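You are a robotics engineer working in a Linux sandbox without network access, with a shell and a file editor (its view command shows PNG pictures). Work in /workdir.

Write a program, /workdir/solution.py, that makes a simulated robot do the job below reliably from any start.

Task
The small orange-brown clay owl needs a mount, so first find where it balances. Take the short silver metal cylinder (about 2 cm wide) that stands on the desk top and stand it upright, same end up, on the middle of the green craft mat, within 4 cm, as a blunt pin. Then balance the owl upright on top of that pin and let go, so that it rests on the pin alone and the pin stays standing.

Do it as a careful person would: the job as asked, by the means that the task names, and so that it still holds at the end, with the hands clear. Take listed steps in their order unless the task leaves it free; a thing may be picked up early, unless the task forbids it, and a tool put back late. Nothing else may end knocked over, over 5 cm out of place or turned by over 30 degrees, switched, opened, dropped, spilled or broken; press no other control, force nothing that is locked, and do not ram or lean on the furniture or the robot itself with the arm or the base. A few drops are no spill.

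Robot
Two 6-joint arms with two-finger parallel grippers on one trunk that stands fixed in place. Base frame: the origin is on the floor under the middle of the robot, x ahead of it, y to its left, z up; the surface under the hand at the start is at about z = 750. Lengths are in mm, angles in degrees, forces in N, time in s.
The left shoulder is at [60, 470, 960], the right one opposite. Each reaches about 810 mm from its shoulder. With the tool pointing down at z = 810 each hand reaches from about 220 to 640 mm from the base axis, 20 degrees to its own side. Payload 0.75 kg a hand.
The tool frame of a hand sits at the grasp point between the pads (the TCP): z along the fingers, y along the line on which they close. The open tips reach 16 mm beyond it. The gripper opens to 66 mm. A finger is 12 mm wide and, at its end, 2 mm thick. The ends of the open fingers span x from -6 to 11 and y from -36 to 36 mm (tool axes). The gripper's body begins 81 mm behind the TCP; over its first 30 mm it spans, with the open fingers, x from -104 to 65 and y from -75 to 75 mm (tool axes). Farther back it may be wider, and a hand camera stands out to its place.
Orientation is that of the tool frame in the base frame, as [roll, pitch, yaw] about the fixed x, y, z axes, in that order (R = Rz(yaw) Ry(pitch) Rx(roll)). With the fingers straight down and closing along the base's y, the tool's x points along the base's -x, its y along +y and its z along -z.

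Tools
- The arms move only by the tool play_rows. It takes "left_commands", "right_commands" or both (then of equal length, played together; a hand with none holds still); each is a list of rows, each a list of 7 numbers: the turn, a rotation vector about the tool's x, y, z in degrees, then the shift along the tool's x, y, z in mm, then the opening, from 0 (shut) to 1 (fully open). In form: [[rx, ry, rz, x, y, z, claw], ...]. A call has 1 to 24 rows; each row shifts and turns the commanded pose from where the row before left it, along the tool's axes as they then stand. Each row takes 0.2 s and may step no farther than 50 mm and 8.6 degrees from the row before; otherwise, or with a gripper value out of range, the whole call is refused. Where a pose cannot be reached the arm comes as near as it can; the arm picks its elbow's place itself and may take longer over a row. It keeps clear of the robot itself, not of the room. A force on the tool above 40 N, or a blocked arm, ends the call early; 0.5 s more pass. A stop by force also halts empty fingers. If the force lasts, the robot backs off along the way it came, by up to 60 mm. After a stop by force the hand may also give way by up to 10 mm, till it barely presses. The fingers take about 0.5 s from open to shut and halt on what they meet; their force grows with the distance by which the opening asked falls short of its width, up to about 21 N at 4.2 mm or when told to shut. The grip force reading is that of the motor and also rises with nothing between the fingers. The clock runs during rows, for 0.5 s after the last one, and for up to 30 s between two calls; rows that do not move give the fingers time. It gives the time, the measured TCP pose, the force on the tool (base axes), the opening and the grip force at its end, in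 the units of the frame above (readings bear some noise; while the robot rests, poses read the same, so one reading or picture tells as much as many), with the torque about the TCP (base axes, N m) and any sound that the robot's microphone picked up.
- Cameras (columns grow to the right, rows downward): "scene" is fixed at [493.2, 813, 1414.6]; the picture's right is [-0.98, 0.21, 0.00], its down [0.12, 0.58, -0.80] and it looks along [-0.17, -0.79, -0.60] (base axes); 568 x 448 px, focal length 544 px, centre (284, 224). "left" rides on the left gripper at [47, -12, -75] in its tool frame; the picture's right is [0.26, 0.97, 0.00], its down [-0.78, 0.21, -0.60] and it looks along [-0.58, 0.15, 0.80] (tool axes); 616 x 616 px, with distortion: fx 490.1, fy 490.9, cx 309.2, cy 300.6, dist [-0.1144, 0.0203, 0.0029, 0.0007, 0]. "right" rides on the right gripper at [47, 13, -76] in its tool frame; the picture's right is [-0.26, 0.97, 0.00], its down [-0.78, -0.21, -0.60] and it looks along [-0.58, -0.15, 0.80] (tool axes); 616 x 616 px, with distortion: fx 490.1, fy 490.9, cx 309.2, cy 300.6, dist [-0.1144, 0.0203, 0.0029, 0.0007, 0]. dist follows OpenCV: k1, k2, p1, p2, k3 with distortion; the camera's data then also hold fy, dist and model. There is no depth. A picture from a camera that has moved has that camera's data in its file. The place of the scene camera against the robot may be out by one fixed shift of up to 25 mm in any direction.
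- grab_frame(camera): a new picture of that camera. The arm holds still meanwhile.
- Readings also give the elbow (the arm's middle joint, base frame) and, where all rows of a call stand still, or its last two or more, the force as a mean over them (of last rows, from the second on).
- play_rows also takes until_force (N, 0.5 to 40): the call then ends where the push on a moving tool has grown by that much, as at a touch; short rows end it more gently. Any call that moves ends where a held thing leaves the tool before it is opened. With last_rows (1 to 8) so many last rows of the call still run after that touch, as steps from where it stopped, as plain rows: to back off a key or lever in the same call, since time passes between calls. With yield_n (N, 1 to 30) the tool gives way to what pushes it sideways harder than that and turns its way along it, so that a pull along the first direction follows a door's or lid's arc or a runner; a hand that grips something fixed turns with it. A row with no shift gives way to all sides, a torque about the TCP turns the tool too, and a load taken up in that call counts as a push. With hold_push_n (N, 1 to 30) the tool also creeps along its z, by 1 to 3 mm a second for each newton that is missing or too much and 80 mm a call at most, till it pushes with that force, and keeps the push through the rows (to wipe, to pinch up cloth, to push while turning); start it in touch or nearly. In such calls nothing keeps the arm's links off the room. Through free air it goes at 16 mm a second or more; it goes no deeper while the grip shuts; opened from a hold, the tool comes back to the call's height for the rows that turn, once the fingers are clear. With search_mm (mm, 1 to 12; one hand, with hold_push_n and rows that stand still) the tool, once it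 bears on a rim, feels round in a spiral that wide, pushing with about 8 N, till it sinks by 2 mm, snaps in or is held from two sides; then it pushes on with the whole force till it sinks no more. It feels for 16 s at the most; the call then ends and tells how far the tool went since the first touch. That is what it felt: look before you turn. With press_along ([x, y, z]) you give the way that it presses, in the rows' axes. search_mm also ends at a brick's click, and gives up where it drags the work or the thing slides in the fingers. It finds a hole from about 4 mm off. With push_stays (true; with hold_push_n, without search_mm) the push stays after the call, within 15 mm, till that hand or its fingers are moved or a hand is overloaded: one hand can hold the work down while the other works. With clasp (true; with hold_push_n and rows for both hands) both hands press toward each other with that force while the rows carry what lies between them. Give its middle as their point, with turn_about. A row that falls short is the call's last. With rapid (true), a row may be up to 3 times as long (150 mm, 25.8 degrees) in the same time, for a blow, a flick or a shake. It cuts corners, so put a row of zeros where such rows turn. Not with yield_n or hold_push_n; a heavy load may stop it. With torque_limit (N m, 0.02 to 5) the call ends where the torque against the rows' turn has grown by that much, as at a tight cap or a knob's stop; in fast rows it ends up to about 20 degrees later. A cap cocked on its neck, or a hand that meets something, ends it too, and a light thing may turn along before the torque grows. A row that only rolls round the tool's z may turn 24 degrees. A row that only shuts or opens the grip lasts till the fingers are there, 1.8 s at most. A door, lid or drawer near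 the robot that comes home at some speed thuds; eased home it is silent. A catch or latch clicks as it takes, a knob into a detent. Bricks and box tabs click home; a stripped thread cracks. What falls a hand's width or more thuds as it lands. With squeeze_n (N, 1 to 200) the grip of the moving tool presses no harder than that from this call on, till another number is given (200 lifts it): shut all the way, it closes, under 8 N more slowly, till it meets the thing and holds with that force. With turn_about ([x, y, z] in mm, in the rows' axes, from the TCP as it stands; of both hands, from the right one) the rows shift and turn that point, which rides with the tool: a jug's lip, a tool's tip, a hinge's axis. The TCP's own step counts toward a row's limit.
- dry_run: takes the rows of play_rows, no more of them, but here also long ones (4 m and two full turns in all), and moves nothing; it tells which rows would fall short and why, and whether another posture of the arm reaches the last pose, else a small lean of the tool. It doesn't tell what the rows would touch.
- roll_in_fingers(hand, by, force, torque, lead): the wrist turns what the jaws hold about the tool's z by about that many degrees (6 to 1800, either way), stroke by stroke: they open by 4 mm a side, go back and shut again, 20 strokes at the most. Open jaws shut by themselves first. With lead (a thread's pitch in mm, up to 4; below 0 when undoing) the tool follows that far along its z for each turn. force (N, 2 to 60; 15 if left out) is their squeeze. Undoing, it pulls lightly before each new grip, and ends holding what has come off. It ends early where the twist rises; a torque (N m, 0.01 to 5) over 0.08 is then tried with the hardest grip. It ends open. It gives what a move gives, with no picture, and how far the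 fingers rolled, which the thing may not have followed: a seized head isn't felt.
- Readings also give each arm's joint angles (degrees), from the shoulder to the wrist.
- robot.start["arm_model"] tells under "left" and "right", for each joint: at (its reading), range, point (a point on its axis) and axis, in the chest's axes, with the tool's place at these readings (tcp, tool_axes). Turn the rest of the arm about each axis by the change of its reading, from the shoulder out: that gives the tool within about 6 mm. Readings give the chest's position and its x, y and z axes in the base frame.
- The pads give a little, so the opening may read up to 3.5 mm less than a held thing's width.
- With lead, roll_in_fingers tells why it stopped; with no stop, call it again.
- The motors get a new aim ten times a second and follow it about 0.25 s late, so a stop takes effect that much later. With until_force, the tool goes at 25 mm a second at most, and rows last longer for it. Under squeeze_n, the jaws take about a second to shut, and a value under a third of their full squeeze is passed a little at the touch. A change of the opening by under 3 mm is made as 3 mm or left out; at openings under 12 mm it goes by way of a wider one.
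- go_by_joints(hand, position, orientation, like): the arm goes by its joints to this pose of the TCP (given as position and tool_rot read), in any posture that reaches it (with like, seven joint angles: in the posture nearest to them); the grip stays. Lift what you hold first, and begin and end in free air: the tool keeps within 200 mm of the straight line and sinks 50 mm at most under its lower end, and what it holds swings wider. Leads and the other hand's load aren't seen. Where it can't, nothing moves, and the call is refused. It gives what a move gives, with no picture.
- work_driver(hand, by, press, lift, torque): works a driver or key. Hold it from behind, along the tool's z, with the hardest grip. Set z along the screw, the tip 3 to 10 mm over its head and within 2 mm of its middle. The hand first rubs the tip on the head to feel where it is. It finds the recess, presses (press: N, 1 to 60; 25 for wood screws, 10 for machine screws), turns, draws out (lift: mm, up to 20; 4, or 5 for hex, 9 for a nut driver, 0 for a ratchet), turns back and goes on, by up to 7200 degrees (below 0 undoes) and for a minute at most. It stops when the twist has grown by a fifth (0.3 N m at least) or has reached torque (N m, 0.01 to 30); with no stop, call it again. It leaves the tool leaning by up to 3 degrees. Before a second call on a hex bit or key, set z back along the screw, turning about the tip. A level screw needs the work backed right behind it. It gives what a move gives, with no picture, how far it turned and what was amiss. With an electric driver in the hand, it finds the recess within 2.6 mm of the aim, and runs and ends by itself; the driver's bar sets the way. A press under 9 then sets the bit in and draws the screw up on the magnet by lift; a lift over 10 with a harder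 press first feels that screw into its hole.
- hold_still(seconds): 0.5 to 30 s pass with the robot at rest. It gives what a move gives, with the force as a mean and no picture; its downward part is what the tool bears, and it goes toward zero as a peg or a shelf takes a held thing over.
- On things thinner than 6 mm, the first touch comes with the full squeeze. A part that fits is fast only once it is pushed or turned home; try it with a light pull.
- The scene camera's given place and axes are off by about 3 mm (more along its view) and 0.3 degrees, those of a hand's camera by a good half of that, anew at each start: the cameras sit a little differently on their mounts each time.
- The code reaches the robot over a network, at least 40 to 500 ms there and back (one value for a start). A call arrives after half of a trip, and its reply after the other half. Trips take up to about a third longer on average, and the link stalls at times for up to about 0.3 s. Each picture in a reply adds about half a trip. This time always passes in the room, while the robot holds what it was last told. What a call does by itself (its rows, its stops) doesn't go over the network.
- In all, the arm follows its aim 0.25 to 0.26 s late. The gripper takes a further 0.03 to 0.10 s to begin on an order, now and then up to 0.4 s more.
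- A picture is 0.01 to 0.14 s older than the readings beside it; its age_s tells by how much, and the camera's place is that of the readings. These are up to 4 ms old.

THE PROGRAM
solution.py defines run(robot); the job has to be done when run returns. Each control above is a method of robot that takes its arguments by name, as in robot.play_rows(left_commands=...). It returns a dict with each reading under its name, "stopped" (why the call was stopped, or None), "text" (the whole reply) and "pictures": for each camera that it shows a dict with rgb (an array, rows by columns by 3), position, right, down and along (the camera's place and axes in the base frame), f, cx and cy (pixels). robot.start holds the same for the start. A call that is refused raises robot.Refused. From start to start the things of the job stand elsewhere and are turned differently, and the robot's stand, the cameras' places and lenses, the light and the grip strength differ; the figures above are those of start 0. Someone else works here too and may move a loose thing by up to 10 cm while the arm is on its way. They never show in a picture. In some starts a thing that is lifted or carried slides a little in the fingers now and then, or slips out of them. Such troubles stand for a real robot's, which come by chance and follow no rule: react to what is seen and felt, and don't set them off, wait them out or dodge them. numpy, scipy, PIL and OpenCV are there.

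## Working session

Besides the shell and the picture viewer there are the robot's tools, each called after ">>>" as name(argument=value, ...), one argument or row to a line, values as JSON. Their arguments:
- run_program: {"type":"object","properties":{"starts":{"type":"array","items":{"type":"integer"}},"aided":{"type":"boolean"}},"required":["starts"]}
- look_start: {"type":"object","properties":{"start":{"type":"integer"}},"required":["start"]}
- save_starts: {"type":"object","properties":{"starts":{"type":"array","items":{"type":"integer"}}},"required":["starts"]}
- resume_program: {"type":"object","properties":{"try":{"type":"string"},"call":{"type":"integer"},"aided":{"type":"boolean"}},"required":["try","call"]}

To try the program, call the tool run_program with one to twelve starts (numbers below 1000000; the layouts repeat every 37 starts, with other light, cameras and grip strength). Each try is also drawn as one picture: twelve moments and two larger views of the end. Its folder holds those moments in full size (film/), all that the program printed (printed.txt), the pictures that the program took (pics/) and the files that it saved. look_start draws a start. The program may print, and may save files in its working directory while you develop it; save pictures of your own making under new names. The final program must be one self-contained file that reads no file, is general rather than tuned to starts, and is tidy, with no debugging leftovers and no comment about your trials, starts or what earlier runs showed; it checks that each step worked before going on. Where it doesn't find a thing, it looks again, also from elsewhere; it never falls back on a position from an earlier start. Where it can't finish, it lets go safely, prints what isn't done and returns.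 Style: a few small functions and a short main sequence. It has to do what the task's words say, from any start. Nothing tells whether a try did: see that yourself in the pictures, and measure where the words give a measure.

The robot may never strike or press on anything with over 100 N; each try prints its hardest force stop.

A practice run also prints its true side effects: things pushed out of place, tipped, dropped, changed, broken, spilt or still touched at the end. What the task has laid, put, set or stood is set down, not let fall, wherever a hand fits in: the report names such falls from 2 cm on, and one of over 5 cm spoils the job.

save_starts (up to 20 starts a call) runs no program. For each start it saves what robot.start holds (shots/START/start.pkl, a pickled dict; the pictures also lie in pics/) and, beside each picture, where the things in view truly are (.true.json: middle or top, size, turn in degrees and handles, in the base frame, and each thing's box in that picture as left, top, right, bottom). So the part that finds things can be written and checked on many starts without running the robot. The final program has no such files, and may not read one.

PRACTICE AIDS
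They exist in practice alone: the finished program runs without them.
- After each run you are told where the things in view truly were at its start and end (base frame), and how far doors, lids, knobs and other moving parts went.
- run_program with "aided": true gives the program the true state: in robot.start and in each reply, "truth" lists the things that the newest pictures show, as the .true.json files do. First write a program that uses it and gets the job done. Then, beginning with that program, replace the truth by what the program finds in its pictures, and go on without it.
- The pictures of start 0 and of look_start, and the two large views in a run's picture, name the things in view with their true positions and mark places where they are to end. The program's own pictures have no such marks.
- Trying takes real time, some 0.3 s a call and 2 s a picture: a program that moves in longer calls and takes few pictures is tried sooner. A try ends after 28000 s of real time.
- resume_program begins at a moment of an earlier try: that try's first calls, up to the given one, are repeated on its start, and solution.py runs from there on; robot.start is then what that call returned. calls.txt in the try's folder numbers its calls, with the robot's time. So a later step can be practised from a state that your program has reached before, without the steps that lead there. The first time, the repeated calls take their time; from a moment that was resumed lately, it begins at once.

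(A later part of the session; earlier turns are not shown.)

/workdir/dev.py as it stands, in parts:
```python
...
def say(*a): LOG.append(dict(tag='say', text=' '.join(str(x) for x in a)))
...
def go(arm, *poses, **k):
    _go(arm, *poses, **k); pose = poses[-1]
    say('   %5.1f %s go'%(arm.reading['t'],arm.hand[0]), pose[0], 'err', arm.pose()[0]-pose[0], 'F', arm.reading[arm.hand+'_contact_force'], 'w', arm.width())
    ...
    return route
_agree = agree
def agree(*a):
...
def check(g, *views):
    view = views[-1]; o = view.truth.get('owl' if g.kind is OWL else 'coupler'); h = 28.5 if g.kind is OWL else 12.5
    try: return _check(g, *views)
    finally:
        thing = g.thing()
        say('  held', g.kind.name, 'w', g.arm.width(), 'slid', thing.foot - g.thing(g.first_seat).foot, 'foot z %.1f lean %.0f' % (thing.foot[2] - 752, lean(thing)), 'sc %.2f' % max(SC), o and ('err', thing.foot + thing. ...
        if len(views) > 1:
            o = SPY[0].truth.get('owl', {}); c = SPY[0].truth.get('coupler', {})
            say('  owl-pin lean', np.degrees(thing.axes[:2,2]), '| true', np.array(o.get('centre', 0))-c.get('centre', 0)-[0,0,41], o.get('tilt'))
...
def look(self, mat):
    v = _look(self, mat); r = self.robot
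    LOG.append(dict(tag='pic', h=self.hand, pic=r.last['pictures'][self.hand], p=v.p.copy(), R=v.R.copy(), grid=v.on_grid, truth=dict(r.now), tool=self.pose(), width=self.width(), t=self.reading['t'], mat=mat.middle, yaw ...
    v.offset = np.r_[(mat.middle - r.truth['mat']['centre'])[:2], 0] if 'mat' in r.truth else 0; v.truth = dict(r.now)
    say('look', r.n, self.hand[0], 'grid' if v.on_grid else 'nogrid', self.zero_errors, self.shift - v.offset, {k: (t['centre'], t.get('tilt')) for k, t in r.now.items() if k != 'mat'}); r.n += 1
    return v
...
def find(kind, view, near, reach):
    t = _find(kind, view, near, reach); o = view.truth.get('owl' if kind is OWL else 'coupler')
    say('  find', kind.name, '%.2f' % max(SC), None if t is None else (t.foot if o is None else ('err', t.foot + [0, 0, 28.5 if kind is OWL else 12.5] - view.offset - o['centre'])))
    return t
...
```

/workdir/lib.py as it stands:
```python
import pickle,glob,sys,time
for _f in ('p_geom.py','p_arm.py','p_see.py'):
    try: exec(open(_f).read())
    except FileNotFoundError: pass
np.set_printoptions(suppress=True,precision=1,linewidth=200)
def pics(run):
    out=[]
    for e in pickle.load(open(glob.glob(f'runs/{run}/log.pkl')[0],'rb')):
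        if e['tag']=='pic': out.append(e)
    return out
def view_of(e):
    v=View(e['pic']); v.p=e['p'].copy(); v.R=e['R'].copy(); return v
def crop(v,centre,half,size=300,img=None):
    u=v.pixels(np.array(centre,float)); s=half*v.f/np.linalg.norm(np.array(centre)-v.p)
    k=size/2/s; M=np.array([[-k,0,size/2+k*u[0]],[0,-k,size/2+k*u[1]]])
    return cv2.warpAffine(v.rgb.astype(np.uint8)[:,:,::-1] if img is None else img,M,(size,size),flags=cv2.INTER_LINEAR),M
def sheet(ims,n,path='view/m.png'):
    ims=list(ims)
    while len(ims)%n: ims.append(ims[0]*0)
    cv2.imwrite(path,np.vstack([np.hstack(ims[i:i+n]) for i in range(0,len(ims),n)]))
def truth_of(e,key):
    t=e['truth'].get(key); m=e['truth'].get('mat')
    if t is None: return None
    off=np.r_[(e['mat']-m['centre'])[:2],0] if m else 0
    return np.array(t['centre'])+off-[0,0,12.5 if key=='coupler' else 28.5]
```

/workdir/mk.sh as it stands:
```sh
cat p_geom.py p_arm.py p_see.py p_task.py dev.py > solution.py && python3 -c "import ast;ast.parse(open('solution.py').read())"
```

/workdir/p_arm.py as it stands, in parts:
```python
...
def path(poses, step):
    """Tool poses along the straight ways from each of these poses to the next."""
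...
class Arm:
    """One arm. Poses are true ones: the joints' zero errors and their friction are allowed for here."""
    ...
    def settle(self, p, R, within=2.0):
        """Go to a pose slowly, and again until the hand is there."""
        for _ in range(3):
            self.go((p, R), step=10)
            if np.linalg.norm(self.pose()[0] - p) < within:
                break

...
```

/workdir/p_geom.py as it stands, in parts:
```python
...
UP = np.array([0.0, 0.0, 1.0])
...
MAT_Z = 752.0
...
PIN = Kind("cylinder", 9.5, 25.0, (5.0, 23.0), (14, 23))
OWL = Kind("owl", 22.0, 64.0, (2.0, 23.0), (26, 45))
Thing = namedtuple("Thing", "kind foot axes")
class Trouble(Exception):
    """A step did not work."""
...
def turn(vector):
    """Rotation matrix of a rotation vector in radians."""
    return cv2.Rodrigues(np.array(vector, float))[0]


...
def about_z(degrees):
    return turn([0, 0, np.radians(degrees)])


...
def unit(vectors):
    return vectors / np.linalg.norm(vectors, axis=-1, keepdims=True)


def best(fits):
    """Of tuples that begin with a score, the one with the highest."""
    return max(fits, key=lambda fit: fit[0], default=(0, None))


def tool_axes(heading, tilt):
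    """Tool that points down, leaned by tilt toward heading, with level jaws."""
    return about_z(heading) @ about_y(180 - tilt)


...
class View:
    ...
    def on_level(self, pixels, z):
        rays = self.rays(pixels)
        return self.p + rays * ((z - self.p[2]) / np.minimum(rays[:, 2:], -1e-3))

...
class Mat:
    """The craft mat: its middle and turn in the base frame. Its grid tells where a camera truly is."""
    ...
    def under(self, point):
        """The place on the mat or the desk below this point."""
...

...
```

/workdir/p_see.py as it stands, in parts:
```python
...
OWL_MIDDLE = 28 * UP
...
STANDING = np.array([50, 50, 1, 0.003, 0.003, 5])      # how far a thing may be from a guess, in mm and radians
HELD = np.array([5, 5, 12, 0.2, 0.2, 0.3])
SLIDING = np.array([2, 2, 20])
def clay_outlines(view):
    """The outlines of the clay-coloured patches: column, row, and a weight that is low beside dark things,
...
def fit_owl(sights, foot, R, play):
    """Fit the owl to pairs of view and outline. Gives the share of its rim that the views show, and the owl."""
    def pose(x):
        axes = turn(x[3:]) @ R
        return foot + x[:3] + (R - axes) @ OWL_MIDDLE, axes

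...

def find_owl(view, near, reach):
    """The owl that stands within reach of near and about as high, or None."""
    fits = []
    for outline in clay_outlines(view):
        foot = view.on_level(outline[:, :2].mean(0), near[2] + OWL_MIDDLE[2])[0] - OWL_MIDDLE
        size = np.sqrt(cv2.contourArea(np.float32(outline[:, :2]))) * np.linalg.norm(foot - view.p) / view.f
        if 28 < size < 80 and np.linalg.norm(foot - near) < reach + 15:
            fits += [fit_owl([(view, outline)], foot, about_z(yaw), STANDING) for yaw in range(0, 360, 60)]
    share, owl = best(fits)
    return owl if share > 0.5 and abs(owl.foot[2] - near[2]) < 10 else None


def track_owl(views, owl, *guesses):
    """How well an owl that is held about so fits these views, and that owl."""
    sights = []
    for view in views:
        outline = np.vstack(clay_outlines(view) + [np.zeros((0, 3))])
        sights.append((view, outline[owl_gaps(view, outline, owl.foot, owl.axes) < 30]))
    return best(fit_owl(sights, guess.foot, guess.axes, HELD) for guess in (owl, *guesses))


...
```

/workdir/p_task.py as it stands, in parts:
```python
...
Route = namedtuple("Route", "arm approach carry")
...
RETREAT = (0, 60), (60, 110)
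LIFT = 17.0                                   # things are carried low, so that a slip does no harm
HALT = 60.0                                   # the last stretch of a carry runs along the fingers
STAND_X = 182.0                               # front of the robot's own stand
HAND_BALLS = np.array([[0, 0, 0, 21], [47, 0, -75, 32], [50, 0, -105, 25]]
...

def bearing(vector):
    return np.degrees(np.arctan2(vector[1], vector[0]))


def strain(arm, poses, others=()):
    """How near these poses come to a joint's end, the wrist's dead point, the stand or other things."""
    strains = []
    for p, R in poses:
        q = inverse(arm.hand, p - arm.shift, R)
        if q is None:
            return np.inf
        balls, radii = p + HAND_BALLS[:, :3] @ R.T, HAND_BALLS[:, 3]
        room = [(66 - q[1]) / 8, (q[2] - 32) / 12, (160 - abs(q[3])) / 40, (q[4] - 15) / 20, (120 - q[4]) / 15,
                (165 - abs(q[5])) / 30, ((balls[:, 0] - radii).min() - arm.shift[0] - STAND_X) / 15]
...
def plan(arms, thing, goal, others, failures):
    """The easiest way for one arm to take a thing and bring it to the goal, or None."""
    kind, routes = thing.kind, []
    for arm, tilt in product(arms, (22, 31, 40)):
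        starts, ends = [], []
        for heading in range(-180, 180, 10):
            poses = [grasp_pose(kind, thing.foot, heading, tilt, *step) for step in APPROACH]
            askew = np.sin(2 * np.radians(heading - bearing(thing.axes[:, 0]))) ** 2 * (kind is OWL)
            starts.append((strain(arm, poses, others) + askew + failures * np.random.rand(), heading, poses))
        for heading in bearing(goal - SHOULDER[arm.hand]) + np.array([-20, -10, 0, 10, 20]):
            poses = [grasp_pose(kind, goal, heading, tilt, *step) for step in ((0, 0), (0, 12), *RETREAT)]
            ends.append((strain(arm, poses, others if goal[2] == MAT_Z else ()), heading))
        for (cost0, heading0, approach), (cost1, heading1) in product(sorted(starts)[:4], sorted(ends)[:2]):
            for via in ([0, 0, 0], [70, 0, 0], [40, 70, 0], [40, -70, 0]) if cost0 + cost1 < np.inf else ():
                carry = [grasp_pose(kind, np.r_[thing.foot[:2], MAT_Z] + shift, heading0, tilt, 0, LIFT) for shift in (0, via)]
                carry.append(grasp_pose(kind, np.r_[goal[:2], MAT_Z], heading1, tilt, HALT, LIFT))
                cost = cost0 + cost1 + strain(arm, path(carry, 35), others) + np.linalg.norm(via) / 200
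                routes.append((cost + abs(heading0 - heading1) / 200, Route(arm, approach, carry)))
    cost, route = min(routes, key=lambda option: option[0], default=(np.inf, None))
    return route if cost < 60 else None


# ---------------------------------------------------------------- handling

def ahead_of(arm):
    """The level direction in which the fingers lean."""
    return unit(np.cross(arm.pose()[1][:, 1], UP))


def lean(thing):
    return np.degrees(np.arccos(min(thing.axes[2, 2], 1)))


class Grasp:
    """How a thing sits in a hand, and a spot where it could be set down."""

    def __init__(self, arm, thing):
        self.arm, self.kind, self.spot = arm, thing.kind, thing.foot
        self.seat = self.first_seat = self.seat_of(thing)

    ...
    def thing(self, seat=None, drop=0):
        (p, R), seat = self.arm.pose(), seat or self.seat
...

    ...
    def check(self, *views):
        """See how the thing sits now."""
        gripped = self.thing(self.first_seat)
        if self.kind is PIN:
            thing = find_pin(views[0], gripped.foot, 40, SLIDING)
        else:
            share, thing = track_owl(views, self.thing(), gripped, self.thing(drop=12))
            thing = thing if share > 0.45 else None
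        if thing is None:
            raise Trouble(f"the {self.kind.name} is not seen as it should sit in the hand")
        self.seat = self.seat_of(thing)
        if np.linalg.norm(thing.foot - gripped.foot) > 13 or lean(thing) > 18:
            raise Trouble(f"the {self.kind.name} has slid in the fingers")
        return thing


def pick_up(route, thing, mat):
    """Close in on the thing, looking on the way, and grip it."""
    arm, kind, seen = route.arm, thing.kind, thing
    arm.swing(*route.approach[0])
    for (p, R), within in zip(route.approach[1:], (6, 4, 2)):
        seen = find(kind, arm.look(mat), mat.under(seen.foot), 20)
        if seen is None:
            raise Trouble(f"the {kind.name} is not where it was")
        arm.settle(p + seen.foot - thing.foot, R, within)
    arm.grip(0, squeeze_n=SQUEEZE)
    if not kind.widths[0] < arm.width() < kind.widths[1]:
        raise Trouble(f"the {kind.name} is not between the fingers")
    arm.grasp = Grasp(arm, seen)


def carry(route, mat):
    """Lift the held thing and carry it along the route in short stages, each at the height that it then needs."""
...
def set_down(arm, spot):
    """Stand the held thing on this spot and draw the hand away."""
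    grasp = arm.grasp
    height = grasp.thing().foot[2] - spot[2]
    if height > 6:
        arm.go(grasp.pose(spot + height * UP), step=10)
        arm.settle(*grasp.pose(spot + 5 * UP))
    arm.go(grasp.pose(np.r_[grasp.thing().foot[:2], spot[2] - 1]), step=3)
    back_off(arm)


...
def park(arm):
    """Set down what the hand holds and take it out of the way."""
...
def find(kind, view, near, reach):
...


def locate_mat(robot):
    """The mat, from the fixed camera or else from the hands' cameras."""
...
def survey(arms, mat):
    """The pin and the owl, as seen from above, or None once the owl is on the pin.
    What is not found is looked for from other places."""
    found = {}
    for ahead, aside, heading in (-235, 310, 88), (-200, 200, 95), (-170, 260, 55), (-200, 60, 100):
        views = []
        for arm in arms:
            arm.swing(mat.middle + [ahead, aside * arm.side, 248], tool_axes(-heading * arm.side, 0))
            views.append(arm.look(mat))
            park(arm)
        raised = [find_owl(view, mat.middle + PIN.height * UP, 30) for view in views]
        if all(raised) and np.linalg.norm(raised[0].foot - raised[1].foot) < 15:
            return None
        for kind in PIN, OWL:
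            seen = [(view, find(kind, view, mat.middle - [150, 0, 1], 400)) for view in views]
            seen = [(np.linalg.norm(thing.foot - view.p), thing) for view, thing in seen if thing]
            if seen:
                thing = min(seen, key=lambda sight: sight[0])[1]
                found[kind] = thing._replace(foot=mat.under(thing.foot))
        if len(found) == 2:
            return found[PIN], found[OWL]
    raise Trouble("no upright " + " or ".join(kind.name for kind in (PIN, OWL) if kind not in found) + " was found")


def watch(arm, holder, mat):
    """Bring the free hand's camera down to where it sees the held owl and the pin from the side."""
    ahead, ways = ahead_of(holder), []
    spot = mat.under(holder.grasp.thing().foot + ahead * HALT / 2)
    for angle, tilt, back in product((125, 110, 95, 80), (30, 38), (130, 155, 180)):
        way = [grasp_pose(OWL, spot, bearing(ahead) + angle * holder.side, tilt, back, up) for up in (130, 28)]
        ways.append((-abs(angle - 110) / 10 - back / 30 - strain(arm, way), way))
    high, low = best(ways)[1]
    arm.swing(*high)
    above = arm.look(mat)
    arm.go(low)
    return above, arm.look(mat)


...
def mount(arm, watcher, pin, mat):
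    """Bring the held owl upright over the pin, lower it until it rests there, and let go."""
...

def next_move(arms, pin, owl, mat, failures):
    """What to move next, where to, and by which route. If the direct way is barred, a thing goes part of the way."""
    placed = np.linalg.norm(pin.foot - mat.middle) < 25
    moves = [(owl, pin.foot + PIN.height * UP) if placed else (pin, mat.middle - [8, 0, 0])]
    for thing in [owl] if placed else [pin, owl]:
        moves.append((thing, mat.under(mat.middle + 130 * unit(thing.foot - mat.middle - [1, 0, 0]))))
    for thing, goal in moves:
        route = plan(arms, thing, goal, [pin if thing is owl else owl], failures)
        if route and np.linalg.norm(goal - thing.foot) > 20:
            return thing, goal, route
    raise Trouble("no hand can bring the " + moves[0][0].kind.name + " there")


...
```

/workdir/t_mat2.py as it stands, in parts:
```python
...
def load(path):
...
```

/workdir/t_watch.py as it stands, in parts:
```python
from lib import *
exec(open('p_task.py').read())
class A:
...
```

```bash
cd /workdir && grep -n -E '^ *(11[0-9]|12[0-9]|13[0-9])\b' runs/026_start32/calls.txt | cut -c1-200; python3 - <<'E'
from lib import *
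P=pics('026_start32'); ims=[]
for i in (25,26,30):
    ims.append(P[i]['pic']['rgb'][:,:,::-1])
for i in (31,32,34):
    v=view_of(P[i]); ims.append(crop(v,truth_of(P[i],'owl')+28.5*UP,80,616)[0])
sheet([cv2.resize(i,(450,450)) for i in ims],3)
E
cat x_slip.py | head -50
```

```text
110:110 109.9 s dry_run
111:111 111.2 s play_rows
112:112 111.3 s grab_frame
113:113 111.8 s dry_run
114:114 112.8 s play_rows
115:115 112.9 s grab_frame
116:116 113.4 s dry_run
117:117 115.2 s play_rows
118:118 115.3 s grab_frame
119:119 115.9 s dry_run
120:120 117.7 s play_rows
121:121 117.8 s grab_frame
122:122 118.2 s dry_run
123:123 120.1 s play_rows
124:124 120.2 s grab_frame
125:125 120.7 s dry_run
126:126 122.8 s play_rows
127:127 123.7 s go_by_joints
128:128 125.1 s play_rows
129:129 125.2 s dry_run
130:130 128.8 s play_rows
131:131 130.9 s go_by_joints
132:132 131.0 s grab_frame
133:133 132.7 s go_by_joints
134:134 132.8 s grab_frame
135:135 134.4 s go_by_joints
136:136 135.9 s go_by_joints
137:137 136.0 s grab_frame
138:138 137.7 s go_by_joints
139:139 140.9 s go_by_joints

def run(robot):
    global SQUEEZE, OWL
    arms = [Arm(robot, hand) for hand in ("left", "right")]
    for arm in arms: park(arm)
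    mat = find_mat([View(robot.grab_frame(camera="scene")["pictures"]["scene"])])
    pin, owl = survey(arms, mat); home = owl.foot
    for trial, (sq, hd, tilt, grip) in enumerate(TRIALS):
        SQUEEZE = sq; OWL = OWL._replace(grip=grip); owl = owl._replace(kind=OWL)
        facing = np.degrees(np.arctan2(owl.axes[1, 0], owl.axes[0, 0]))
        ways = [(a, [grasp_pose(OWL, owl.foot, facing + hd + k + d, tilt, *s) for s in APPROACH], d) for a in arms[:1] for k in (0, 180) for d in range(-90, 90, 10)]
        arm, ap, d = min(ways, key=lambda w: strain(w[0], w[1], [pin]) + abs(w[2]) / 10)
        route = Route(arm, ap, None); res = []; t0 = arm.reading['t']
        try:
            pick_up(route, owl, mat)
            g = arm.grasp; p0, R0 = arm.pose(); t0 = arm.reading['t']; w0 = arm.width()
            p0 = p0 + np.r_[np.clip((home - owl.foot)[:2], -30, 30), 0]
            for k in range(5):
                arm.go((p0 + [0, 50 * (k % 2), 19] if k else arm.pose()[0] + 19 * UP, R0), step=10)
                arm.look(mat); p, R = arm.pose()
                o = robot.now.get('owl'); off = np.r_[(mat.middle - robot.truth['mat']['centre'])[:2], 0]
                res.append('%.0f/%.0f' % ((np.array(o['centre']) + off - p)[2], o['tilt']))
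                if o['centre'][2] < 783: break
            print(sq, d, 'w', w0, arm.width(), res)
            arm.go((arm.pose()[0] - (o['centre'][2] - 779) * UP, R0), step=4)
        except Trouble as t:
            arm.look(mat); o = robot.now.get('owl')
            print(sq, res, 'dt %.1f' % (arm.reading['t'] - t0), str(t)[:90], arm.width(), o and (o['centre'], o['tilt']))
        back_off(arm)
        owl = find(OWL, arm.look(mat), mat.under(owl.foot), 150)
        if owl is None or robot.now['owl']['tilt'] > 30: return
        owl = owl._replace(foot=mat.under(owl.foot))
TRIALS = [(12, 0, 31, (2, 23)), (200, 0, 31, (2, 23))] * 14
```

View /workdir/view/m.png

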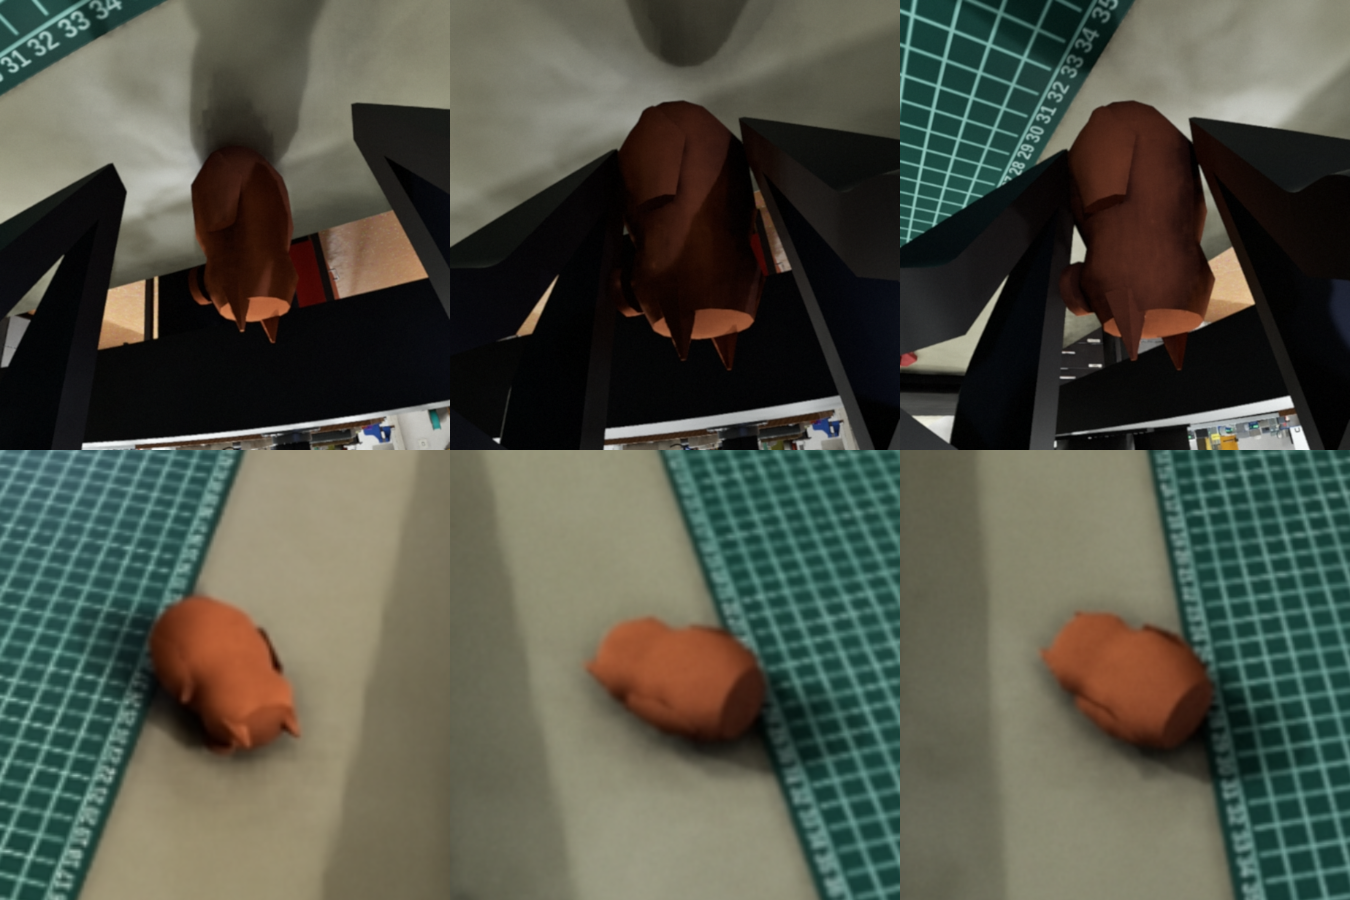

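```bash
cd /workdir && python3 - <<'E'
import glob,re
for d in sorted(glob.glob('runs/02[3-6]_start*')):
    L=open(d+'/say.txt').read().split('\n'); cur=None; out=[]
    for l in L:
        if l.startswith('plan') : 
            if cur and cur[1]: out.append(cur)
            cur=[re.search(r'tilt (\d+)',l).group(1) if 'tilt' in l else '',[],'']
        m=re.match(r'  held (owl|cylinder) w ([\d.]+)',l)
        if m: cur[1].append((m.group(1)[0],float(m.group(2))))
        if 'TROUBLE' in l and cur and not cur[2]: cur[2]='SLID' if 'slid' in l else 'LEFT' if 'left the' in l else l[8:40]
    if cur and cur[1]: out.append(cur)
    print(d[5:],' | '.join('%s t%s w%.0f>%.0f n%d %s'%(c[1][0][0],c[0],c[1][0][1],c[1][-1][1],len(c[1]),c[2]) for c in out))
E
```

```text
023_start11 c t40 w18>17 n10  | o t40 w34>34 n13 
023_start13 c t22 w18>18 n12  | o t22 w38>38 n7 the owl is not seen as it should | o t22 w36>36 n1 SLID | o t22 w39>39 n12 
023_start15 c t31 w18>18 n9  | o t22 w39>38 n4 SLID | o t22 w38>38 n13 
023_start17 c t22 w18>18 n14  | o t22 w36>36 n19 
023_start4 c t22 w18>18 n11  | o t31 w33>33 n14 
023_start8 c t40 w18>18 n8  | o t40 w34>34 n14 
024_start18 c t22 w18>18 n9  | o t22 w38>38 n14 
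024_start19 c t22 w18>18 n10  | o t31 w37>37 n1 SLID | o t31 w38>37 n3 SLID | o t22 w39>39 n13 
024_start20 c t22 w18>18 n11  | o t22 w38>38 n16 
024_start21 c t31 w18>18 n10  | o t31 w34>34 n13 
024_start23 c t31 w18>18 n8  | o t40 w32>32 n1 SLID | o t40 w33>32 n2 SLID | o t31 w33>32 n4 SLID | o t31 w32>32 n12 
024_start24 c t40 w18>18 n7  | o t31 w37>37 n1 SLID | o t31 w39>37 n4 SLID | o t40 w39>38 n5 SLID | o t31 w38>38 n15 
025_start22 c t22 w18>18 n8  | o t22 w37>37 n1 SLID | o t22 w38>37 n14 
025_start25 c t40 w18>18 n7  | o t40 w33>33 n15 
025_start26 c t22 w18>18 n8  | c t31 w18>18 n7  | o t22 w33>33 n13 
025_start27 c t31 w18>18 n10  | o t31 w33>33 n12 
025_start28 c t22 w18>18 n9  | o t22 w33>33 n14 
025_start29 c t31 w14>14 n10  | o t40 w36>36 n14 
025_start30 
025_start31 c t31 w18>18 n9  | o t40 w37>37 n14 
026_start30 c t31 w18>18 n9  | o t31 w38>38 n14 
026_start32 c t22 w17>17 n8  | o t31 w38>34 n3 SLID | o t22 w33>33 n5 LEFT
026_start33 c t31 w18>18 n7  | o t31 w38>38 n14 
026_start34 c t22 w18>18 n12  | o t22 w35>35 n14 
026_start35 c t22 w18>18 n11  | o t22 w39>39 n13 
026_start36 c t22 w18>18 n9  | o t22 w38>38 n14 
```

```bash
cd /workdir && ls runs; for d in runs/01[6-9]* runs/02[0-2]*; do if grep -q TRIALS $d/solution.py; then echo == $d; grep '^TRIALS' $d/solution.py | cut -c1-200; head -30 $d/printed.txt | cut -c1-150; fi; done
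```

```text
003_start4
004_start4
005_start14
005_start2
005_start5
005_start9
006_start16
007_start16
008_start10
009_start4
009_start6
010_start0
010_start1
010_start3
010_start8
011_start1
011_start4
012_start1
012_start11
012_start12
012_start3
012_start4
012_start7
013_start1
013_start4
014_start4
015_start1
015_start4
016_start1
016_start4
017_start4
018_start4
019_start4
020_start4
021_start4
022_start4
023_start11
023_start13
023_start15
023_start17
023_start4
023_start8
024_start18
024_start19
024_start20
024_start21
024_start23
024_start24
025_start22
025_start25
025_start26
025_start27
025_start28
025_start29
025_start30
025_start31
026_start30
026_start32
026_start33
026_start34
026_start35
026_start36
== runs/017_start4
TRIALS = [(12, 0, 31, (2, 23)), (12, 90, 31, (2, 23)), (12, 0, 40, (-3, 19))] * 9
12 0 31 (2, 23) r 0 w 33.2 33.2 ['6/1', '6/0', '6/0', '6/0']
12 90 31 (2, 23) r 0 w 39.2 39.2 ['6/0', '6/1', '6/0', '6/1']
12 0 40 (-3, 19) r 0 w 32.0 31.6 ['8/0', '8/1', '8/0', '8/0']
12 0 31 (2, 23) r 0 w 33.2 33.2 ['6/0', '6/0', '6/0', '6/0']
12 90 31 (2, 23) [] dt 10.6  66.0 ([433.0, -140.0, 780.0], 0)
12 0 40 (-3, 19) r 0 w 31.2 31.2 ['8/1', '8/1', '9/1', '9/1']
12 0 31 (2, 23) r 0 w 33.2 33.2 ['8/1', '8/0', '7/1', '8/0']
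12 90 31 (2, 23) [] dt 10.7  66.0 ([437.0, -139.0, 780.0], 0)
12 0 40 (-3, 19) r 0 w 31.2 31.2 ['8/1', '8/1', '8/1', '9/1']
12 0 31 (2, 23) r 0 w 33.2 33.2 ['4/1', '3/1', '4/1', '5/1']
12 90 31 (2, 23) [] dt 10.9  66.0 ([439.0, -139.0, 780.0], 0)
12 0 40 (-3, 19) r 0 w 30.8 30.8 ['8/0', '8/0', '8/0', '8/0']
12 0 31 (2, 23) r 0 w 33.2 32.8 ['6/0', '6/0', '4/1', '4/0']
12 90 31 (2, 23) [] dt 10.9  66.0 ([443.0, -139.0, 780.0], 0)
12 0 40 (-3, 19) r 0 w 31.6 31.6 ['7/0', '9/0', '8/0', '8/0']
12 0 31 (2, 23) r 0 w 33.2 33.2 ['6/1', '7/0', '6/0', '6/0']
12 90 31 (2, 23) [] dt 11.1  66.0 ([444.0, -138.0, 780.0], 0)
12 0 40 (-3, 19) r 0 w 31.6 31.6 ['8/0', '8/1', '8/0', '9/0']
12 0 31 (2, 23) r 0 w 33.2 33.2 ['7/0', '8/0', '8/0', '8/0']
12 90 31 (2, 23) [] dt 10.7  66.0 ([446.0, -136.0, 780.0], 0)
12 0 40 (-3, 19) [] dt 2.5 w 3 (right hand): the held thing left the tool; th 13.2 ([442.0, -170.0, 771.0], 93)
== runs/021_start4
TRIALS = [(12, 0, 31, (2, 23)), (200, 0, 31, (2, 23))] * 14
12 [] dt 10.0 the owl is not where it was 66.0 ([322.0, -75.0, 778.0], 0)
200 [] dt 0.0 the left hand does not reach there 66.0 ([322.0, -75.0, 778.0], 0)
12 [] dt 0.0 the left hand does not reach there 66.0 ([322.0, -75.0, 778.0], 0)
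== runs/022_start4
TRIALS = [(12, 0, 31, (2, 23)), (200, 0, 31, (2, 23))] * 14
12 0 w 32.8 32.8 ['5/0', '6/0', '6/0', '5/1', '5/1']
200 0 w 32.4 32.4 ['4/1', '5/1', '4/1', '4/1', '4/1']
12 0 w 33.2 33.2 ['6/0', '6/0', '6/0', '3/1', '3/1']
200 -10 w 32.8 30.4 ['-17/3']
12 0 w 32.8 33.2 ['7/0', '8/0', '5/2', '3/2', '2/2']
200 0 w 32.4 32.4 ['6/1', '5/0', '6/0', '5/0', '6/0']
12 0 w 33.2 33.2 ['6/0', '6/0', '6/0', '6/0', '5/0']
200 -10 w 32.8 32.8 ['6/1', '7/1', '7/1', '7/1', '6/1']
12 0 w 32.8 32.8 ['5/0', '5/0', '5/0', '5/1', '5/0']
200 0 w 32.8 32.4 ['6/1', '7/1', '4/3', '5/2', '4/2']
12 -10 w 33.2 33.2 ['5/0', '6/0', '6/0', '1/1', '1/0']
200 0 w 32.4 32.4 ['5/0', '5/0', '5/0', '5/0', '5/0']
12 0 w 33.2 33.2 ['7/0', '5/0', '2/1', '3/1', '2/1']
200 -10 w 32.8 32.8 ['6/1', '5/0', '2/1', '2/1', '3/1']
12 0 w 32.8 32.0 ['-12/5']
200 0 w 32.4 32.4 ['5/1', '6/1', '5/1', '6/1', '5/1']
12 0 w 33.2 31.2 ['5/0', '-14/6']
200 -20 w 33.2 33.2 ['5/0', '3/0', '3/0', '3/0', '2/0']
12 -10 w 33.2 32.0 ['-14/0']
200 -10 w 32.8 32.4 ['5/0', '-1/0', '-0/1', '-1/0', '-0/1']
12 0 w 32.8 32.8 ['7/0', '1/0', '1/0', '1/1', '1/1']
200 0 w 32.4 32.4 ['5/0', '5/0', '5/0', '0/0', '0/1']
12 0 w 32.8 34.0 ['5/0', '-15/1']
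200 -10 w 32.8 32.8 ['5/0', '5/0', '5/0', '5/0', '5/0']
12 -10 w 33.2 32.4 ['6/0', '1/0', '-3/1', '-5/1', '-5/1']
200 0 w 32.4 32.4 ['6/1', '5/0', '4/2', '4/2', '4/2']
12 0 w 32.8 32.8 ['6/0', '6/0', '6/0', '6/0', '6/0']
200 0 w 32.4 32.4 ['5/1', '5/0', '5/0', '6/0', '5/0']
```

```bash
cd /workdir && python3 - <<'E'
def sub(f,a,b):
    s=open(f).read(); assert s.count(a)==1,(f,a,s.count(a)); open(f,'w').write(s.replace(a,b))
p='p_see.py'
sub(p,"axes = turn(x[3:]) @ R","axes = R @ turn(x[3:])")
sub(p,"HELD = np","LYING = np.array([50, 50, 2, 0.08, 5, 0.5])\nHELD = np")
s=open(p).read(); i=s.index("def find_owl"); j=s.index("def track_owl")
s=s[:i]+'''def find_owl(view, near, reach):
    """The owl that stands, or else lies, within reach of near and about as high, or None."""
    fits = []
    for tip, height, play in (0, 28, STANDING), (1, 15, LYING), (-1, 17, LYING):
        for outline in clay_outlines(view):
            middle = view.on_level(outline[:, :2].mean(0), near[2] + height)[0]
            size = np.sqrt(cv2.contourArea(np.float32(outline[:, :2]))) * np.linalg.norm(middle - view.p) / view.f
            if 26 < size < 75 and np.linalg.norm((middle - near)[:2]) < reach + 15:
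                for yaw in range(0, 360, 60):
                    R = about_z(yaw) @ turn([tip * np.pi / 2, 0, 0])
                    share, owl = fit_owl([(view, outline)], middle - R @ OWL_MIDDLE, R, play)
                    if abs(centre(owl)[2] - middle[2]) < 10:
                        fits.append((share - 0.1 * abs(tip), owl))
        if best(fits)[0] > 0.75 and not tip:
            break
    share, owl = best(fits)
    return owl if share > 0.5 else None


'''+s[j:]
open(p,'w').write(s)
sub('p_geom.py','''def best(fits):''','''def bearing(vector):
    return np.degrees(np.arctan2(vector[1], vector[0]))


def lean(thing):
    return np.degrees(np.arccos(min(thing.axes[2, 2], 1)))


def centre(thing):
    return thing.foot + 0.44 * thing.kind.height * thing.axes[:, 2]


def best(fits):''')
t='p_task.py'
sub(t,'''def bearing(vector):
    return np.degrees(np.arctan2(vector[1], vector[0]))


''','')
sub(t,'''def lean(thing):
    return np.degrees(np.arccos(min(thing.axes[2, 2], 1)))


''','')
E
cat > t_lie.py <<'E'
from lib import *
_b=best
def best(f):
    f=list(f); best.f=f; return _b(f)
for run,rng in (('026_start32',range(31,70)),):
  P=pics(run)
  for i in rng:
    e=P[i]; v=view_of(e); t=time.time(); o=find_owl(v,e['mat']-[150,0,1],400); tr=truth_of(e,'owl')
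    st=max([s for s,w in best.f if lean(w)<20],default=0)
    print(i,e['h'][0],'%.1fs'%(time.time()-t),'stand %.2f best %.2f'%(st,_b(best.f)[0]),o and (centre(o)-tr-28.5*UP,round(lean(o)),round(bearing(o.axes[:,2])),o.axes[2,:2]))
E
python3 t_lie.py
```

```text
Traceback (most recent call last):
  File "/workdir/t_lie.py", line 9, in <module>
    st=max([s for s,w in best.f if lean(w)<20],default=0)
                         ^^^^^^
AttributeError: 'function' object has no attribute 'f'
```

```bash
cd /workdir && sed -i 's/^for run,rng/import lib; lib.best=best\nfor run,rng/' t_lie.py && python3 t_lie.py
```

```text
31 l 3.2s stand 0.26 best 0.74 (array([ 1. , -0.9, -0.7]), 90, 129, array([-0.1,  1. ]))
32 r 1.8s stand 0.30 best 0.76 (array([ 0.6, -0.1, -1. ]), 95, 128, array([-0.1,  1. ]))
33 l 2.0s stand 0.28 best 0.76 (array([ 1.1, -0.6, -0.4]), 89, 129, array([-0.1,  1. ]))
34 r 2.2s stand 0.42 best 0.75 (array([ 0.7, -0.2, -1. ]), 94, 130, array([-0.1,  1. ]))
35 l 0.8s stand 0.16 best 0.34 None
36 r 0.0s stand 0.00 best 0.00 None
37 l 1.8s stand 0.36 best 0.77 (array([1.1, 0.5, 1.2]), 91, 130, array([-0.1, -1. ]))
38 r 1.8s stand 0.43 best 0.76 (array([ 0.5, -0.9,  1.2]), 96, 130, array([ 0.2, -1. ]))
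39 l 3.5s stand 0.26 best 0.75 (array([ 1.1, -1.2, -0.9]), 90, 129, array([-0.1,  1. ]))
40 r 1.7s stand 0.32 best 0.76 (array([ 0.6, -0.4, -0.8]), 95, 129, array([-0.1,  1. ]))
41 l 2.0s stand 0.27 best 0.75 (array([ 1.1, -0.5, -0.3]), 89, 129, array([-0.1,  1. ]))
42 r 2.3s stand 0.45 best 0.76 (array([ 0.7, -0.3, -0.8]), 94, 129, array([-0.1,  1. ]))
43 l 0.8s stand 0.15 best 0.37 None
44 r 0.0s stand 0.00 best 0.00 None
45 l 2.0s stand 0.35 best 0.79 (array([1.2, 0.7, 1.7]), 88, 129, array([-0.1, -1. ]))
46 r 2.0s stand 0.45 best 0.77 (array([ 0.5, -0.8,  1.2]), 96, 130, array([ 0.2, -1. ]))
47 l 3.7s stand 0.24 best 0.76 (array([ 1. , -1.1, -0.7]), 90, 129, array([-0.1,  1. ]))
48 r 1.9s stand 0.30 best 0.76 (array([ 0.5, -0.2, -0.9]), 96, 128, array([-0.1,  1. ]))
49 l 2.1s stand 0.28 best 0.74 (array([ 1. , -0.7, -0.4]), 89, 129, array([-0.1,  1. ]))
50 r 2.3s stand 0.44 best 0.76 (array([ 0.8, -0.2, -1. ]), 93, 130, array([-0.1,  1. ]))
51 l 0.4s stand 0.15 best 0.15 None
52 r 0.0s stand 0.00 best 0.00 None
53 l 1.8s stand 0.34 best 0.76 (array([1.1, 0.5, 1.2]), 90, 130, array([-0.1, -1. ]))
54 r 2.0s stand 0.42 best 0.76 (array([ 0.5, -0.8,  1.2]), 96, 131, array([ 0.2, -1. ]))
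55 l 3.4s stand 0.28 best 0.73 (array([ 1. , -1. , -0.7]), 90, 129, array([-0.1,  1. ]))
56 r 1.9s stand 0.31 best 0.75 (array([ 0.7, -0.4, -0.8]), 95, 129, array([-0.1,  1. ]))
57 l 1.9s stand 0.29 best 0.76 (array([ 1. , -0.9, -0.8]), 89, 129, array([-0.1,  1. ]))
58 r 2.2s stand 0.43 best 0.75 (array([ 0.8, -0.2, -0.9]), 94, 129, array([-0.1,  1. ]))
59 l 0.8s stand 0.14 best 0.35 None
60 r 0.0s stand 0.00 best 0.00 None
61 l 1.8s stand 0.43 best 0.77 (array([1.2, 0.7, 1.6]), 88, 129, array([-0.1, -1. ]))
62 r 2.0s stand 0.46 best 0.76 (array([ 0.5, -0.8,  1.2]), 96, 130, array([ 0.2, -1. ]))
63 l 3.4s stand 0.27 best 0.74 (array([ 1. , -1.1, -0.7]), 90, 129, array([-0.1,  1. ]))
64 r 1.9s stand 0.30 best 0.76 (array([ 0.5, -0.1, -1. ]), 95, 128, array([-0.1,  1. ]))
65 l 2.0s stand 0.28 best 0.74 (array([ 1.1, -0.9, -0.8]), 90, 129, array([-0.1,  1. ]))
66 r 2.2s stand 0.41 best 0.75 (array([ 0.7, -0.1, -0.9]), 95, 130, array([-0.1,  1. ]))
67 l 0.9s stand 0.16 best 0.33 None
68 r 0.0s stand 0.00 best 0.00 None
69 l 2.0s stand 0.45 best 0.77 (array([1.1, 0.6, 1.4]), 90, 130, array([-0.1, -1. ]))
```

```bash
cd /workdir && python3 - <<'E'
def sub(f,a,b):
    s=open(f).read(); assert s.count(a)==1,(f,a,s.count(a)); open(f,'w').write(s.replace(a,b))
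t='p_task.py'
sub(t,'''    return route if cost < 60 else None
''','''    return route if cost < 60 else None


def plan_righting(arms, owl, pin):
    """The easiest way to take the lying owl by its belly and swing it onto its foot."""
    belly, routes = owl.foot + 24 * owl.axes[:, 2], []
    for arm, (flip, before, after) in product(arms, ((180, 45, -40), (0, -37, 48))):
        heading = bearing(owl.axes[:, 2]) + flip
        R = tool_axes(heading, before)
        approach = [(belly + 7 * UP - back * R[:, 2], R) for back in (140, 75, 30, 0)]
        swing = [(belly + 22 * UP, tool_axes(heading, tilt)) for tilt in (before, after)]
        routes.append((-strain(arm, approach + path(swing, 40), [pin]), Route(arm, approach, swing)))
    ease, route = best(routes)
    if ease < -200:
        raise Trouble("no hand can stand the owl up")
    return route
''')
E
cat > t_cov.py <<'E'
for _f in ('p_geom.py','p_arm.py','p_see.py','p_task.py'): exec(open(_f).read())
import pickle
class R_: start=pickle.load(open('shots/0/start.pkl','rb'))
arms=[Arm(R_,h) for h in('left','right')]
pin=Thing(PIN,np.array([2000,0,752.]),np.eye(3))
for x in (230,280,330,400,480,560):
    print('x',x,end=': ')
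    for y in (0,-100,-200,-300):
        s=''
        for b in range(0,360,30):
            R=about_z(b+90)@turn([np.pi/2,0,0]); owl=Thing(OWL,np.array([x,y,766.])-24*R[:,2],R)
            try:
                r=plan_righting(arms,owl,pin); c=r.arm.hand[0]; s+=c.upper() if r.approach[0][1][2,0]<0 else c
            except Trouble: s+='.'
        print(s,end='  ')
    print()
E
python3 t_cov.py
```

```text
x 230: ............  ............  ............  ............  
x 280: ............  R........R..  R..r.....r..  ...R.....r..  
x 330: .l.........r  ....r....RRr  r..rr....RRr  ...rr....rrr  
x 400: ............  .....R....Rr  ...rrrr..RRr  r.rrrR..RRrr  
x 480: ............  ............  ....rR...RR.  ...rRRR.RRr.  
x 560: ............  ............  ............  ....R....R..  
```

```bash
cd /workdir && python3 - <<'E'
t='p_task.py'; s=open(t).read(); i=s.index("def plan_righting"); j=s.index("# ---------------------------------------------------------------- handling")
s=s[:i]+'''def plan_righting(arms, owl, pin):
    """The easiest way to take the lying owl by its belly and swing it onto its foot."""
    belly, routes = owl.foot + 24 * owl.axes[:, 2], []
    for arm, (flip, before, after) in product(arms, ((180, 45, -38), (180, 40, -42), (0, -36, 47), (0, -40, 41))):
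        heading = bearing(owl.axes[:, 2]) + flip
        R = tool_axes(heading, before)
        approach = [(belly + 7 * UP - back * R[:, 2], R) for back in (120, 70, 30, 0)]
        cost = strain(arm, approach, [pin])
        for spin, via in product(range(-180, 181, 30), VIAS) if cost < np.inf else ():
            swing = [(belly + 22 * UP + k * np.array(via), tool_axes(heading + k * spin, before + k * (after - before)))
                     for k in np.linspace(0, 1, 9)]
            effort = strain(arm, swing, [pin]) + abs(spin) / 100 + np.linalg.norm(via) / 100
            routes.append((-cost - effort, Route(arm, approach, swing)))
    ease, route = best(routes)
    if route is None or ease < -200:
        raise Trouble("no hand can stand the owl up")
    return route


'''+s[j:]
s=s.replace("for via in ([0, 0, 0], [70, 0, 0], [40, 70, 0], [40, -70, 0]) if","for via in VIAS if")
s=s.replace("LIFT = 17.0 ","VIAS = np.array([[0, 0, 0], [70, 0, 0], [40, 70, 0], [40, -70, 0]])     # ways out from a cramped place\nLIFT = 17.0 ").replace("np.array(via)","via")
open(t,'w').write(s)
E
time python3 t_cov.py
```

```text
x 230: lL.........R  rr.........R  rr.........r  rr.........r  
x 280: .LLL.....RRR  r.Ll.....rrr  rrrr.....rrr  rrrr.....rrr  
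x 330: .lLL..l..RRr  r...r.r..rRr  rrrrr.r.rrrr  rrrrr.r.rrrr  
x 400: ..lL.lrr.Rr.  ....rrrRRrrr  ...rrrr.rrrr  rrrrrrr.rrrr  
x 480: ............  .....rR.rrr.  ....rrR.Rrr.  ...rrrR.rrrr  
x 560: ............  ............  .....rr.rr..  ....rrR.rr..  
real	0m16.983s
user	0m16.710s
sys	0m0.054s
```

```bash
cd /workdir && python3 - <<'E'
t='p_task.py'; s=open(t).read(); i=s.index("def plan_righting"); j=s.index("# ---------------------------------------------------------------- handling")
s=s[:i]+'''def swings(arms, owl, pin, mat, grips):
    """Ways to take the lying owl by its belly and swing it about, easiest first, each with where it then would lie."""
    belly, ways = owl.foot + 24 * owl.axes[:, 2], []
    shifts = [0 * UP] + [np.clip(mat.middle + [-140, y, 0] - belly, -90, 90) * [1, 1, 0] for y in (-160, 0, 160)]
    for arm, (flip, before, after) in product(arms, grips):
        heading = bearing(owl.axes[:, 2]) + flip
        R = tool_axes(heading, before)
        approach = [(belly + 7 * UP - back * R[:, 2], R) for back in (120, 70, 30, 0)]
        cost = strain(arm, approach, [pin])
        for spin, shift in product(range(-180, 181, 45), shifts) if cost < 60 else ():
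            swing = [(belly + 22 * UP + k * shift, tool_axes(heading + k * spin, before + k * (after - before)))
                     for k in np.linspace(0, 1, 9)]
            axes = about_z(spin) @ owl.axes
            ways.append((cost + strain(arm, swing, [pin]) + abs(spin) / 100 + np.linalg.norm(shift) / 100,
                         Route(arm, approach, swing), Thing(OWL, belly + shift - 24 * axes[:, 2], axes)))
    return sorted((way for way in ways if way[0] < 60), key=lambda way: way[0])


def plan_righting(arms, owl, pin, mat):
    """A route that swings the lying owl onto its foot, or else one that lays it where this can be done."""
    for _, route, _ in swings(arms, owl, pin, mat, RIGHTING):
        return route
    for _, route, laid in swings(arms, owl, pin, mat, TURNING):
        if any(cost < 30 for cost, _, _ in swings(arms, laid, pin, mat, RIGHTING)):
            return route
    raise Trouble("no hand can stand the owl up")


'''+s[j:]
s=s.replace("for via in VIAS if","for via in ([0, 0, 0], [70, 0, 0], [40, 70, 0], [40, -70, 0]) if")
s=s.replace("VIAS = np.array([[0, 0, 0], [70, 0, 0], [40, 70, 0], [40, -70, 0]])     # ways out from a cramped place\n","")
s=s.replace("STAND_X = 182.0 ","RIGHTING = (180, 45, -38), (180, 40, -42), (0, -36, 47), (0, -40, 41)     # heading from the lying owl's axis,\nTURNING = [(flip, tilt, tilt) for flip in (0, 180) for tilt in (-25, 0, 25)]    # and tilt before and after\nSTAND_X = 182.0 ")
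open(t,'w').write(s)
E
cat > t_cov.py <<'E'
for _f in ('p_geom.py','p_arm.py','p_see.py','p_task.py'): exec(open(_f).read())
import pickle,time
class R_: start=pickle.load(open('shots/0/start.pkl','rb'))
arms=[Arm(R_,h) for h in('left','right')]
for mm in ([545,22],[595,-28]):
  mat=Mat(np.array(mm,float),0); pin=Thing(PIN,mat.middle,np.eye(3)); T=0
  for x in (230,280,330,400,480):
    print('x',x,end=': ')
    for y in (50,-100,-250):
        s=''
        for b in range(0,360,30):
            R=about_z(b+90)@turn([np.pi/2,0,0]); owl=Thing(OWL,np.array([x,y,766.])-24*R[:,2],R); t=time.time()
            try:
                r=plan_righting(arms,owl,pin,mat); c=r.arm.hand[0]; s+=c.upper() if abs(r.carry[0][1][2,0]-r.carry[-1][1][2,0])>0.1 else c
            except Trouble: s+='.'
            T=max(T,time.time()-t)
        print(s,end='  ')
    print('%.1f'%T)
E
time python3 t_cov.py
```

```text
x 230: LL...rll...R  RR...rrr...R  RR...rrr...R  0.2
x 280: LLLLlllllRRR  RrLLrrrrrRRR  RRRRrrrrrRRR  0.2
x 330: lLLLllLllRRl  RrrrRrRrrRRR  RRRRRrRrRRRR  0.3
x 400: llLLlLLLlRRl  rrrrRRRRrRRR  RrRRRRRrRRRR  0.3
x 480: llLLLLLLllll  rrrrrRRrrRRr  rrrRRRRrRRRr  0.3
x 230: LL...rll...R  RR...rrr...R  RR...rrr...R  0.2
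x 280: LLLLlllllRRR  RrLLrrrrrRRR  RRRRrrrrrRRR  0.3
x 330: lLLLllLllRRl  RrrrRrRrrRRR  RRRRRrRrRRRR  0.3
x 400: llLLlLLLllll  rrrrRRRRrRRR  RrRRRRRrRRRR  0.6
x 480: llLLLLLLllll  rrrrrRRrrRRr  rrrRRRRrRRRr  0.6
real	0m39.632s
user	0m39.490s
sys	0m0.050s
```

```bash
cd /workdir && python3 - <<'E'
def sub(f,a,b):
    s=open(f).read(); assert s.count(a)==1,(f,a,s.count(a)); open(f,'w').write(s.replace(a,b))
t='p_task.py'
sub(t,'''    def __init__(self, arm, thing):
        self.arm, self.kind, self.spot = arm, thing.kind, thing.foot''','''    def __init__(self, arm, thing, spot):
        self.arm, self.kind, self.spot = arm, thing.kind, spot''')
sub(t,"> 13 or lean(thing) > 18:","> 13 or abs(lean(thing) - lean(gripped)) > 18:")
sub(t,'''        seen = find(kind, arm.look(mat), mat.under(seen.foot), 20)
        if seen is None:
            raise Trouble(f"the {kind.name} is not where it was")
        arm.settle(p + seen.foot - thing.foot, R, within)''','''        seen = find(kind, arm.look(mat), mat.under(centre(seen)), 20)
        if seen is None or seen.axes[:, 2] @ thing.axes[:, 2] < 0.95:
            raise Trouble(f"the {kind.name} is not where it was")
        arm.settle(p + centre(seen) - centre(thing), R, within)''')
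sub(t,"arm.grasp = Grasp(arm, seen)","arm.grasp = Grasp(arm, seen, mat.under(seen.foot))")
sub(t,'''    grasp = arm.grasp
    height = grasp.thing().foot[2] - spot[2]
''','''    grasp = arm.grasp
    spot = spot + 0.75 * grasp.kind.radius * np.sin(np.radians(lean(grasp.thing()))) * UP
    height = grasp.thing().foot[2] - spot[2]
''')
sub(t,'"""Stand the held thing on this spot and draw the hand away."""','"""Lower the held thing onto this spot and draw the hand away."""')
sub(t,'''                thing = min(seen, key=lambda sight: sight[0])[1]
                found[kind] = thing._replace(foot=mat.under(thing.foot))
''','''                found[kind] = min(seen, key=lambda sight: sight[0])[1]
''')
sub(t,"if all(raised) and np.linalg.norm","if all(raised) and lean(raised[0]) < 10 and np.linalg.norm")
sub(t,'''raise Trouble("no upright " + " or ".join(kind.name for kind in (PIN, OWL) if kind not in found) + " was found")''','''raise Trouble("no owl was found" if PIN in found else "no upright cylinder was found")''')
sub(t,'''def watch(arm''','''def stand_up(arms, owl, pin, mat):
    """Stand the fallen owl on its foot again, or lay it ready for that."""
    route = plan_righting(arms, owl, pin, mat)
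    arm = route.arm
    pick_up(route, owl, mat)
    arm.go(*route.carry, step=10)
    arm.grasp.spot = mat.under(arm.grasp.thing().foot)
    set_down(arm, mat.under(arm.grasp.check(arm.look(mat)).foot))


def watch(arm''')
s=open(t).read(); i=s.index("def next_move")
s=s[:i]+'''def next_move(arms, pin, owl, mat, placed, failures):
    """What to move next, where to, and by which route. If the direct way is barred, a thing goes part of the way."""
    moves = [(owl, pin.foot + PIN.height * UP) if placed else (pin, mat.middle - [8, 0, 0])]
    for thing in [owl] if placed else [pin, owl]:
        moves.append((thing, mat.under(mat.middle + 130 * unit(thing.foot - mat.middle - [1, 0, 0]))))
    for thing, goal in moves:
        route = plan(arms, thing, goal, [pin if thing is owl else owl], failures)
        if route and np.linalg.norm(goal - thing.foot) > 20:
            return thing, goal, route
    raise Trouble("no hand can bring the " + moves[0][0].kind.name + " there")


def run(robot):
    arms = [Arm(robot, hand) for hand in ("left", "right")]
    placed, failures = False, 0
    for _ in range(30):
        try:
            for arm in arms:
                park(arm)
            mat = locate_mat(robot)
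            things = survey(arms, mat)
            if things is None:
                return print("Done: the owl rests on the cylinder in the middle of the mat.")
            pin, owl = things
            placed = np.linalg.norm(pin.foot - mat.middle) < 25
            if lean(owl) > 45:
                stand_up(arms, owl, pin, mat)
                continue
            thing, goal, route = next_move(arms, pin, owl, mat, placed, failures)
            pick_up(route, thing, mat)
            carry(route, mat)
            if goal[2] > MAT_Z:
                mount(route.arm, arms[route.arm is arms[0]], pin, mat)
            else:
                set_down(route.arm, goal)
        except Trouble as trouble:
            print("Trouble:", trouble)
            failures += 1
            if failures == 15:
                break
    for arm in arms:
        with suppress(Trouble):
            park(arm)
    print("Not done: the owl is not on the cylinder" + ("." if placed else ", which is not on the middle of the mat."))
'''
open(t,'w').write(s)
sub('dev.py',"thing.foot + thing.axes[:, 2] * h","thing.foot + thing.axes[:, 2] * h")
sub('dev.py',"t.foot + [0, 0, 28.5 if kind is OWL else 12.5]","t.foot + t.axes[:, 2] * (28.5 if kind is OWL else 12.5)")
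sub('dev.py',"_agree = agree","""_pr = plan_righting
def plan_righting(*a):
    r = _pr(*a); f = lambda R: (round(bearing(np.cross(R[:, 1], UP))), round(np.degrees(np.arcsin(-R[2, 0]))))
    say('plan righting', a[1].foot, round(bearing(a[1].axes[:, 2])), r.arm.hand, f(r.carry[0][1]), f(r.carry[-1][1]), r.carry[-1][0] - r.carry[0][0]); return r
_agree = agree""")
E
sh mk.sh
```

```text
(no output)
```

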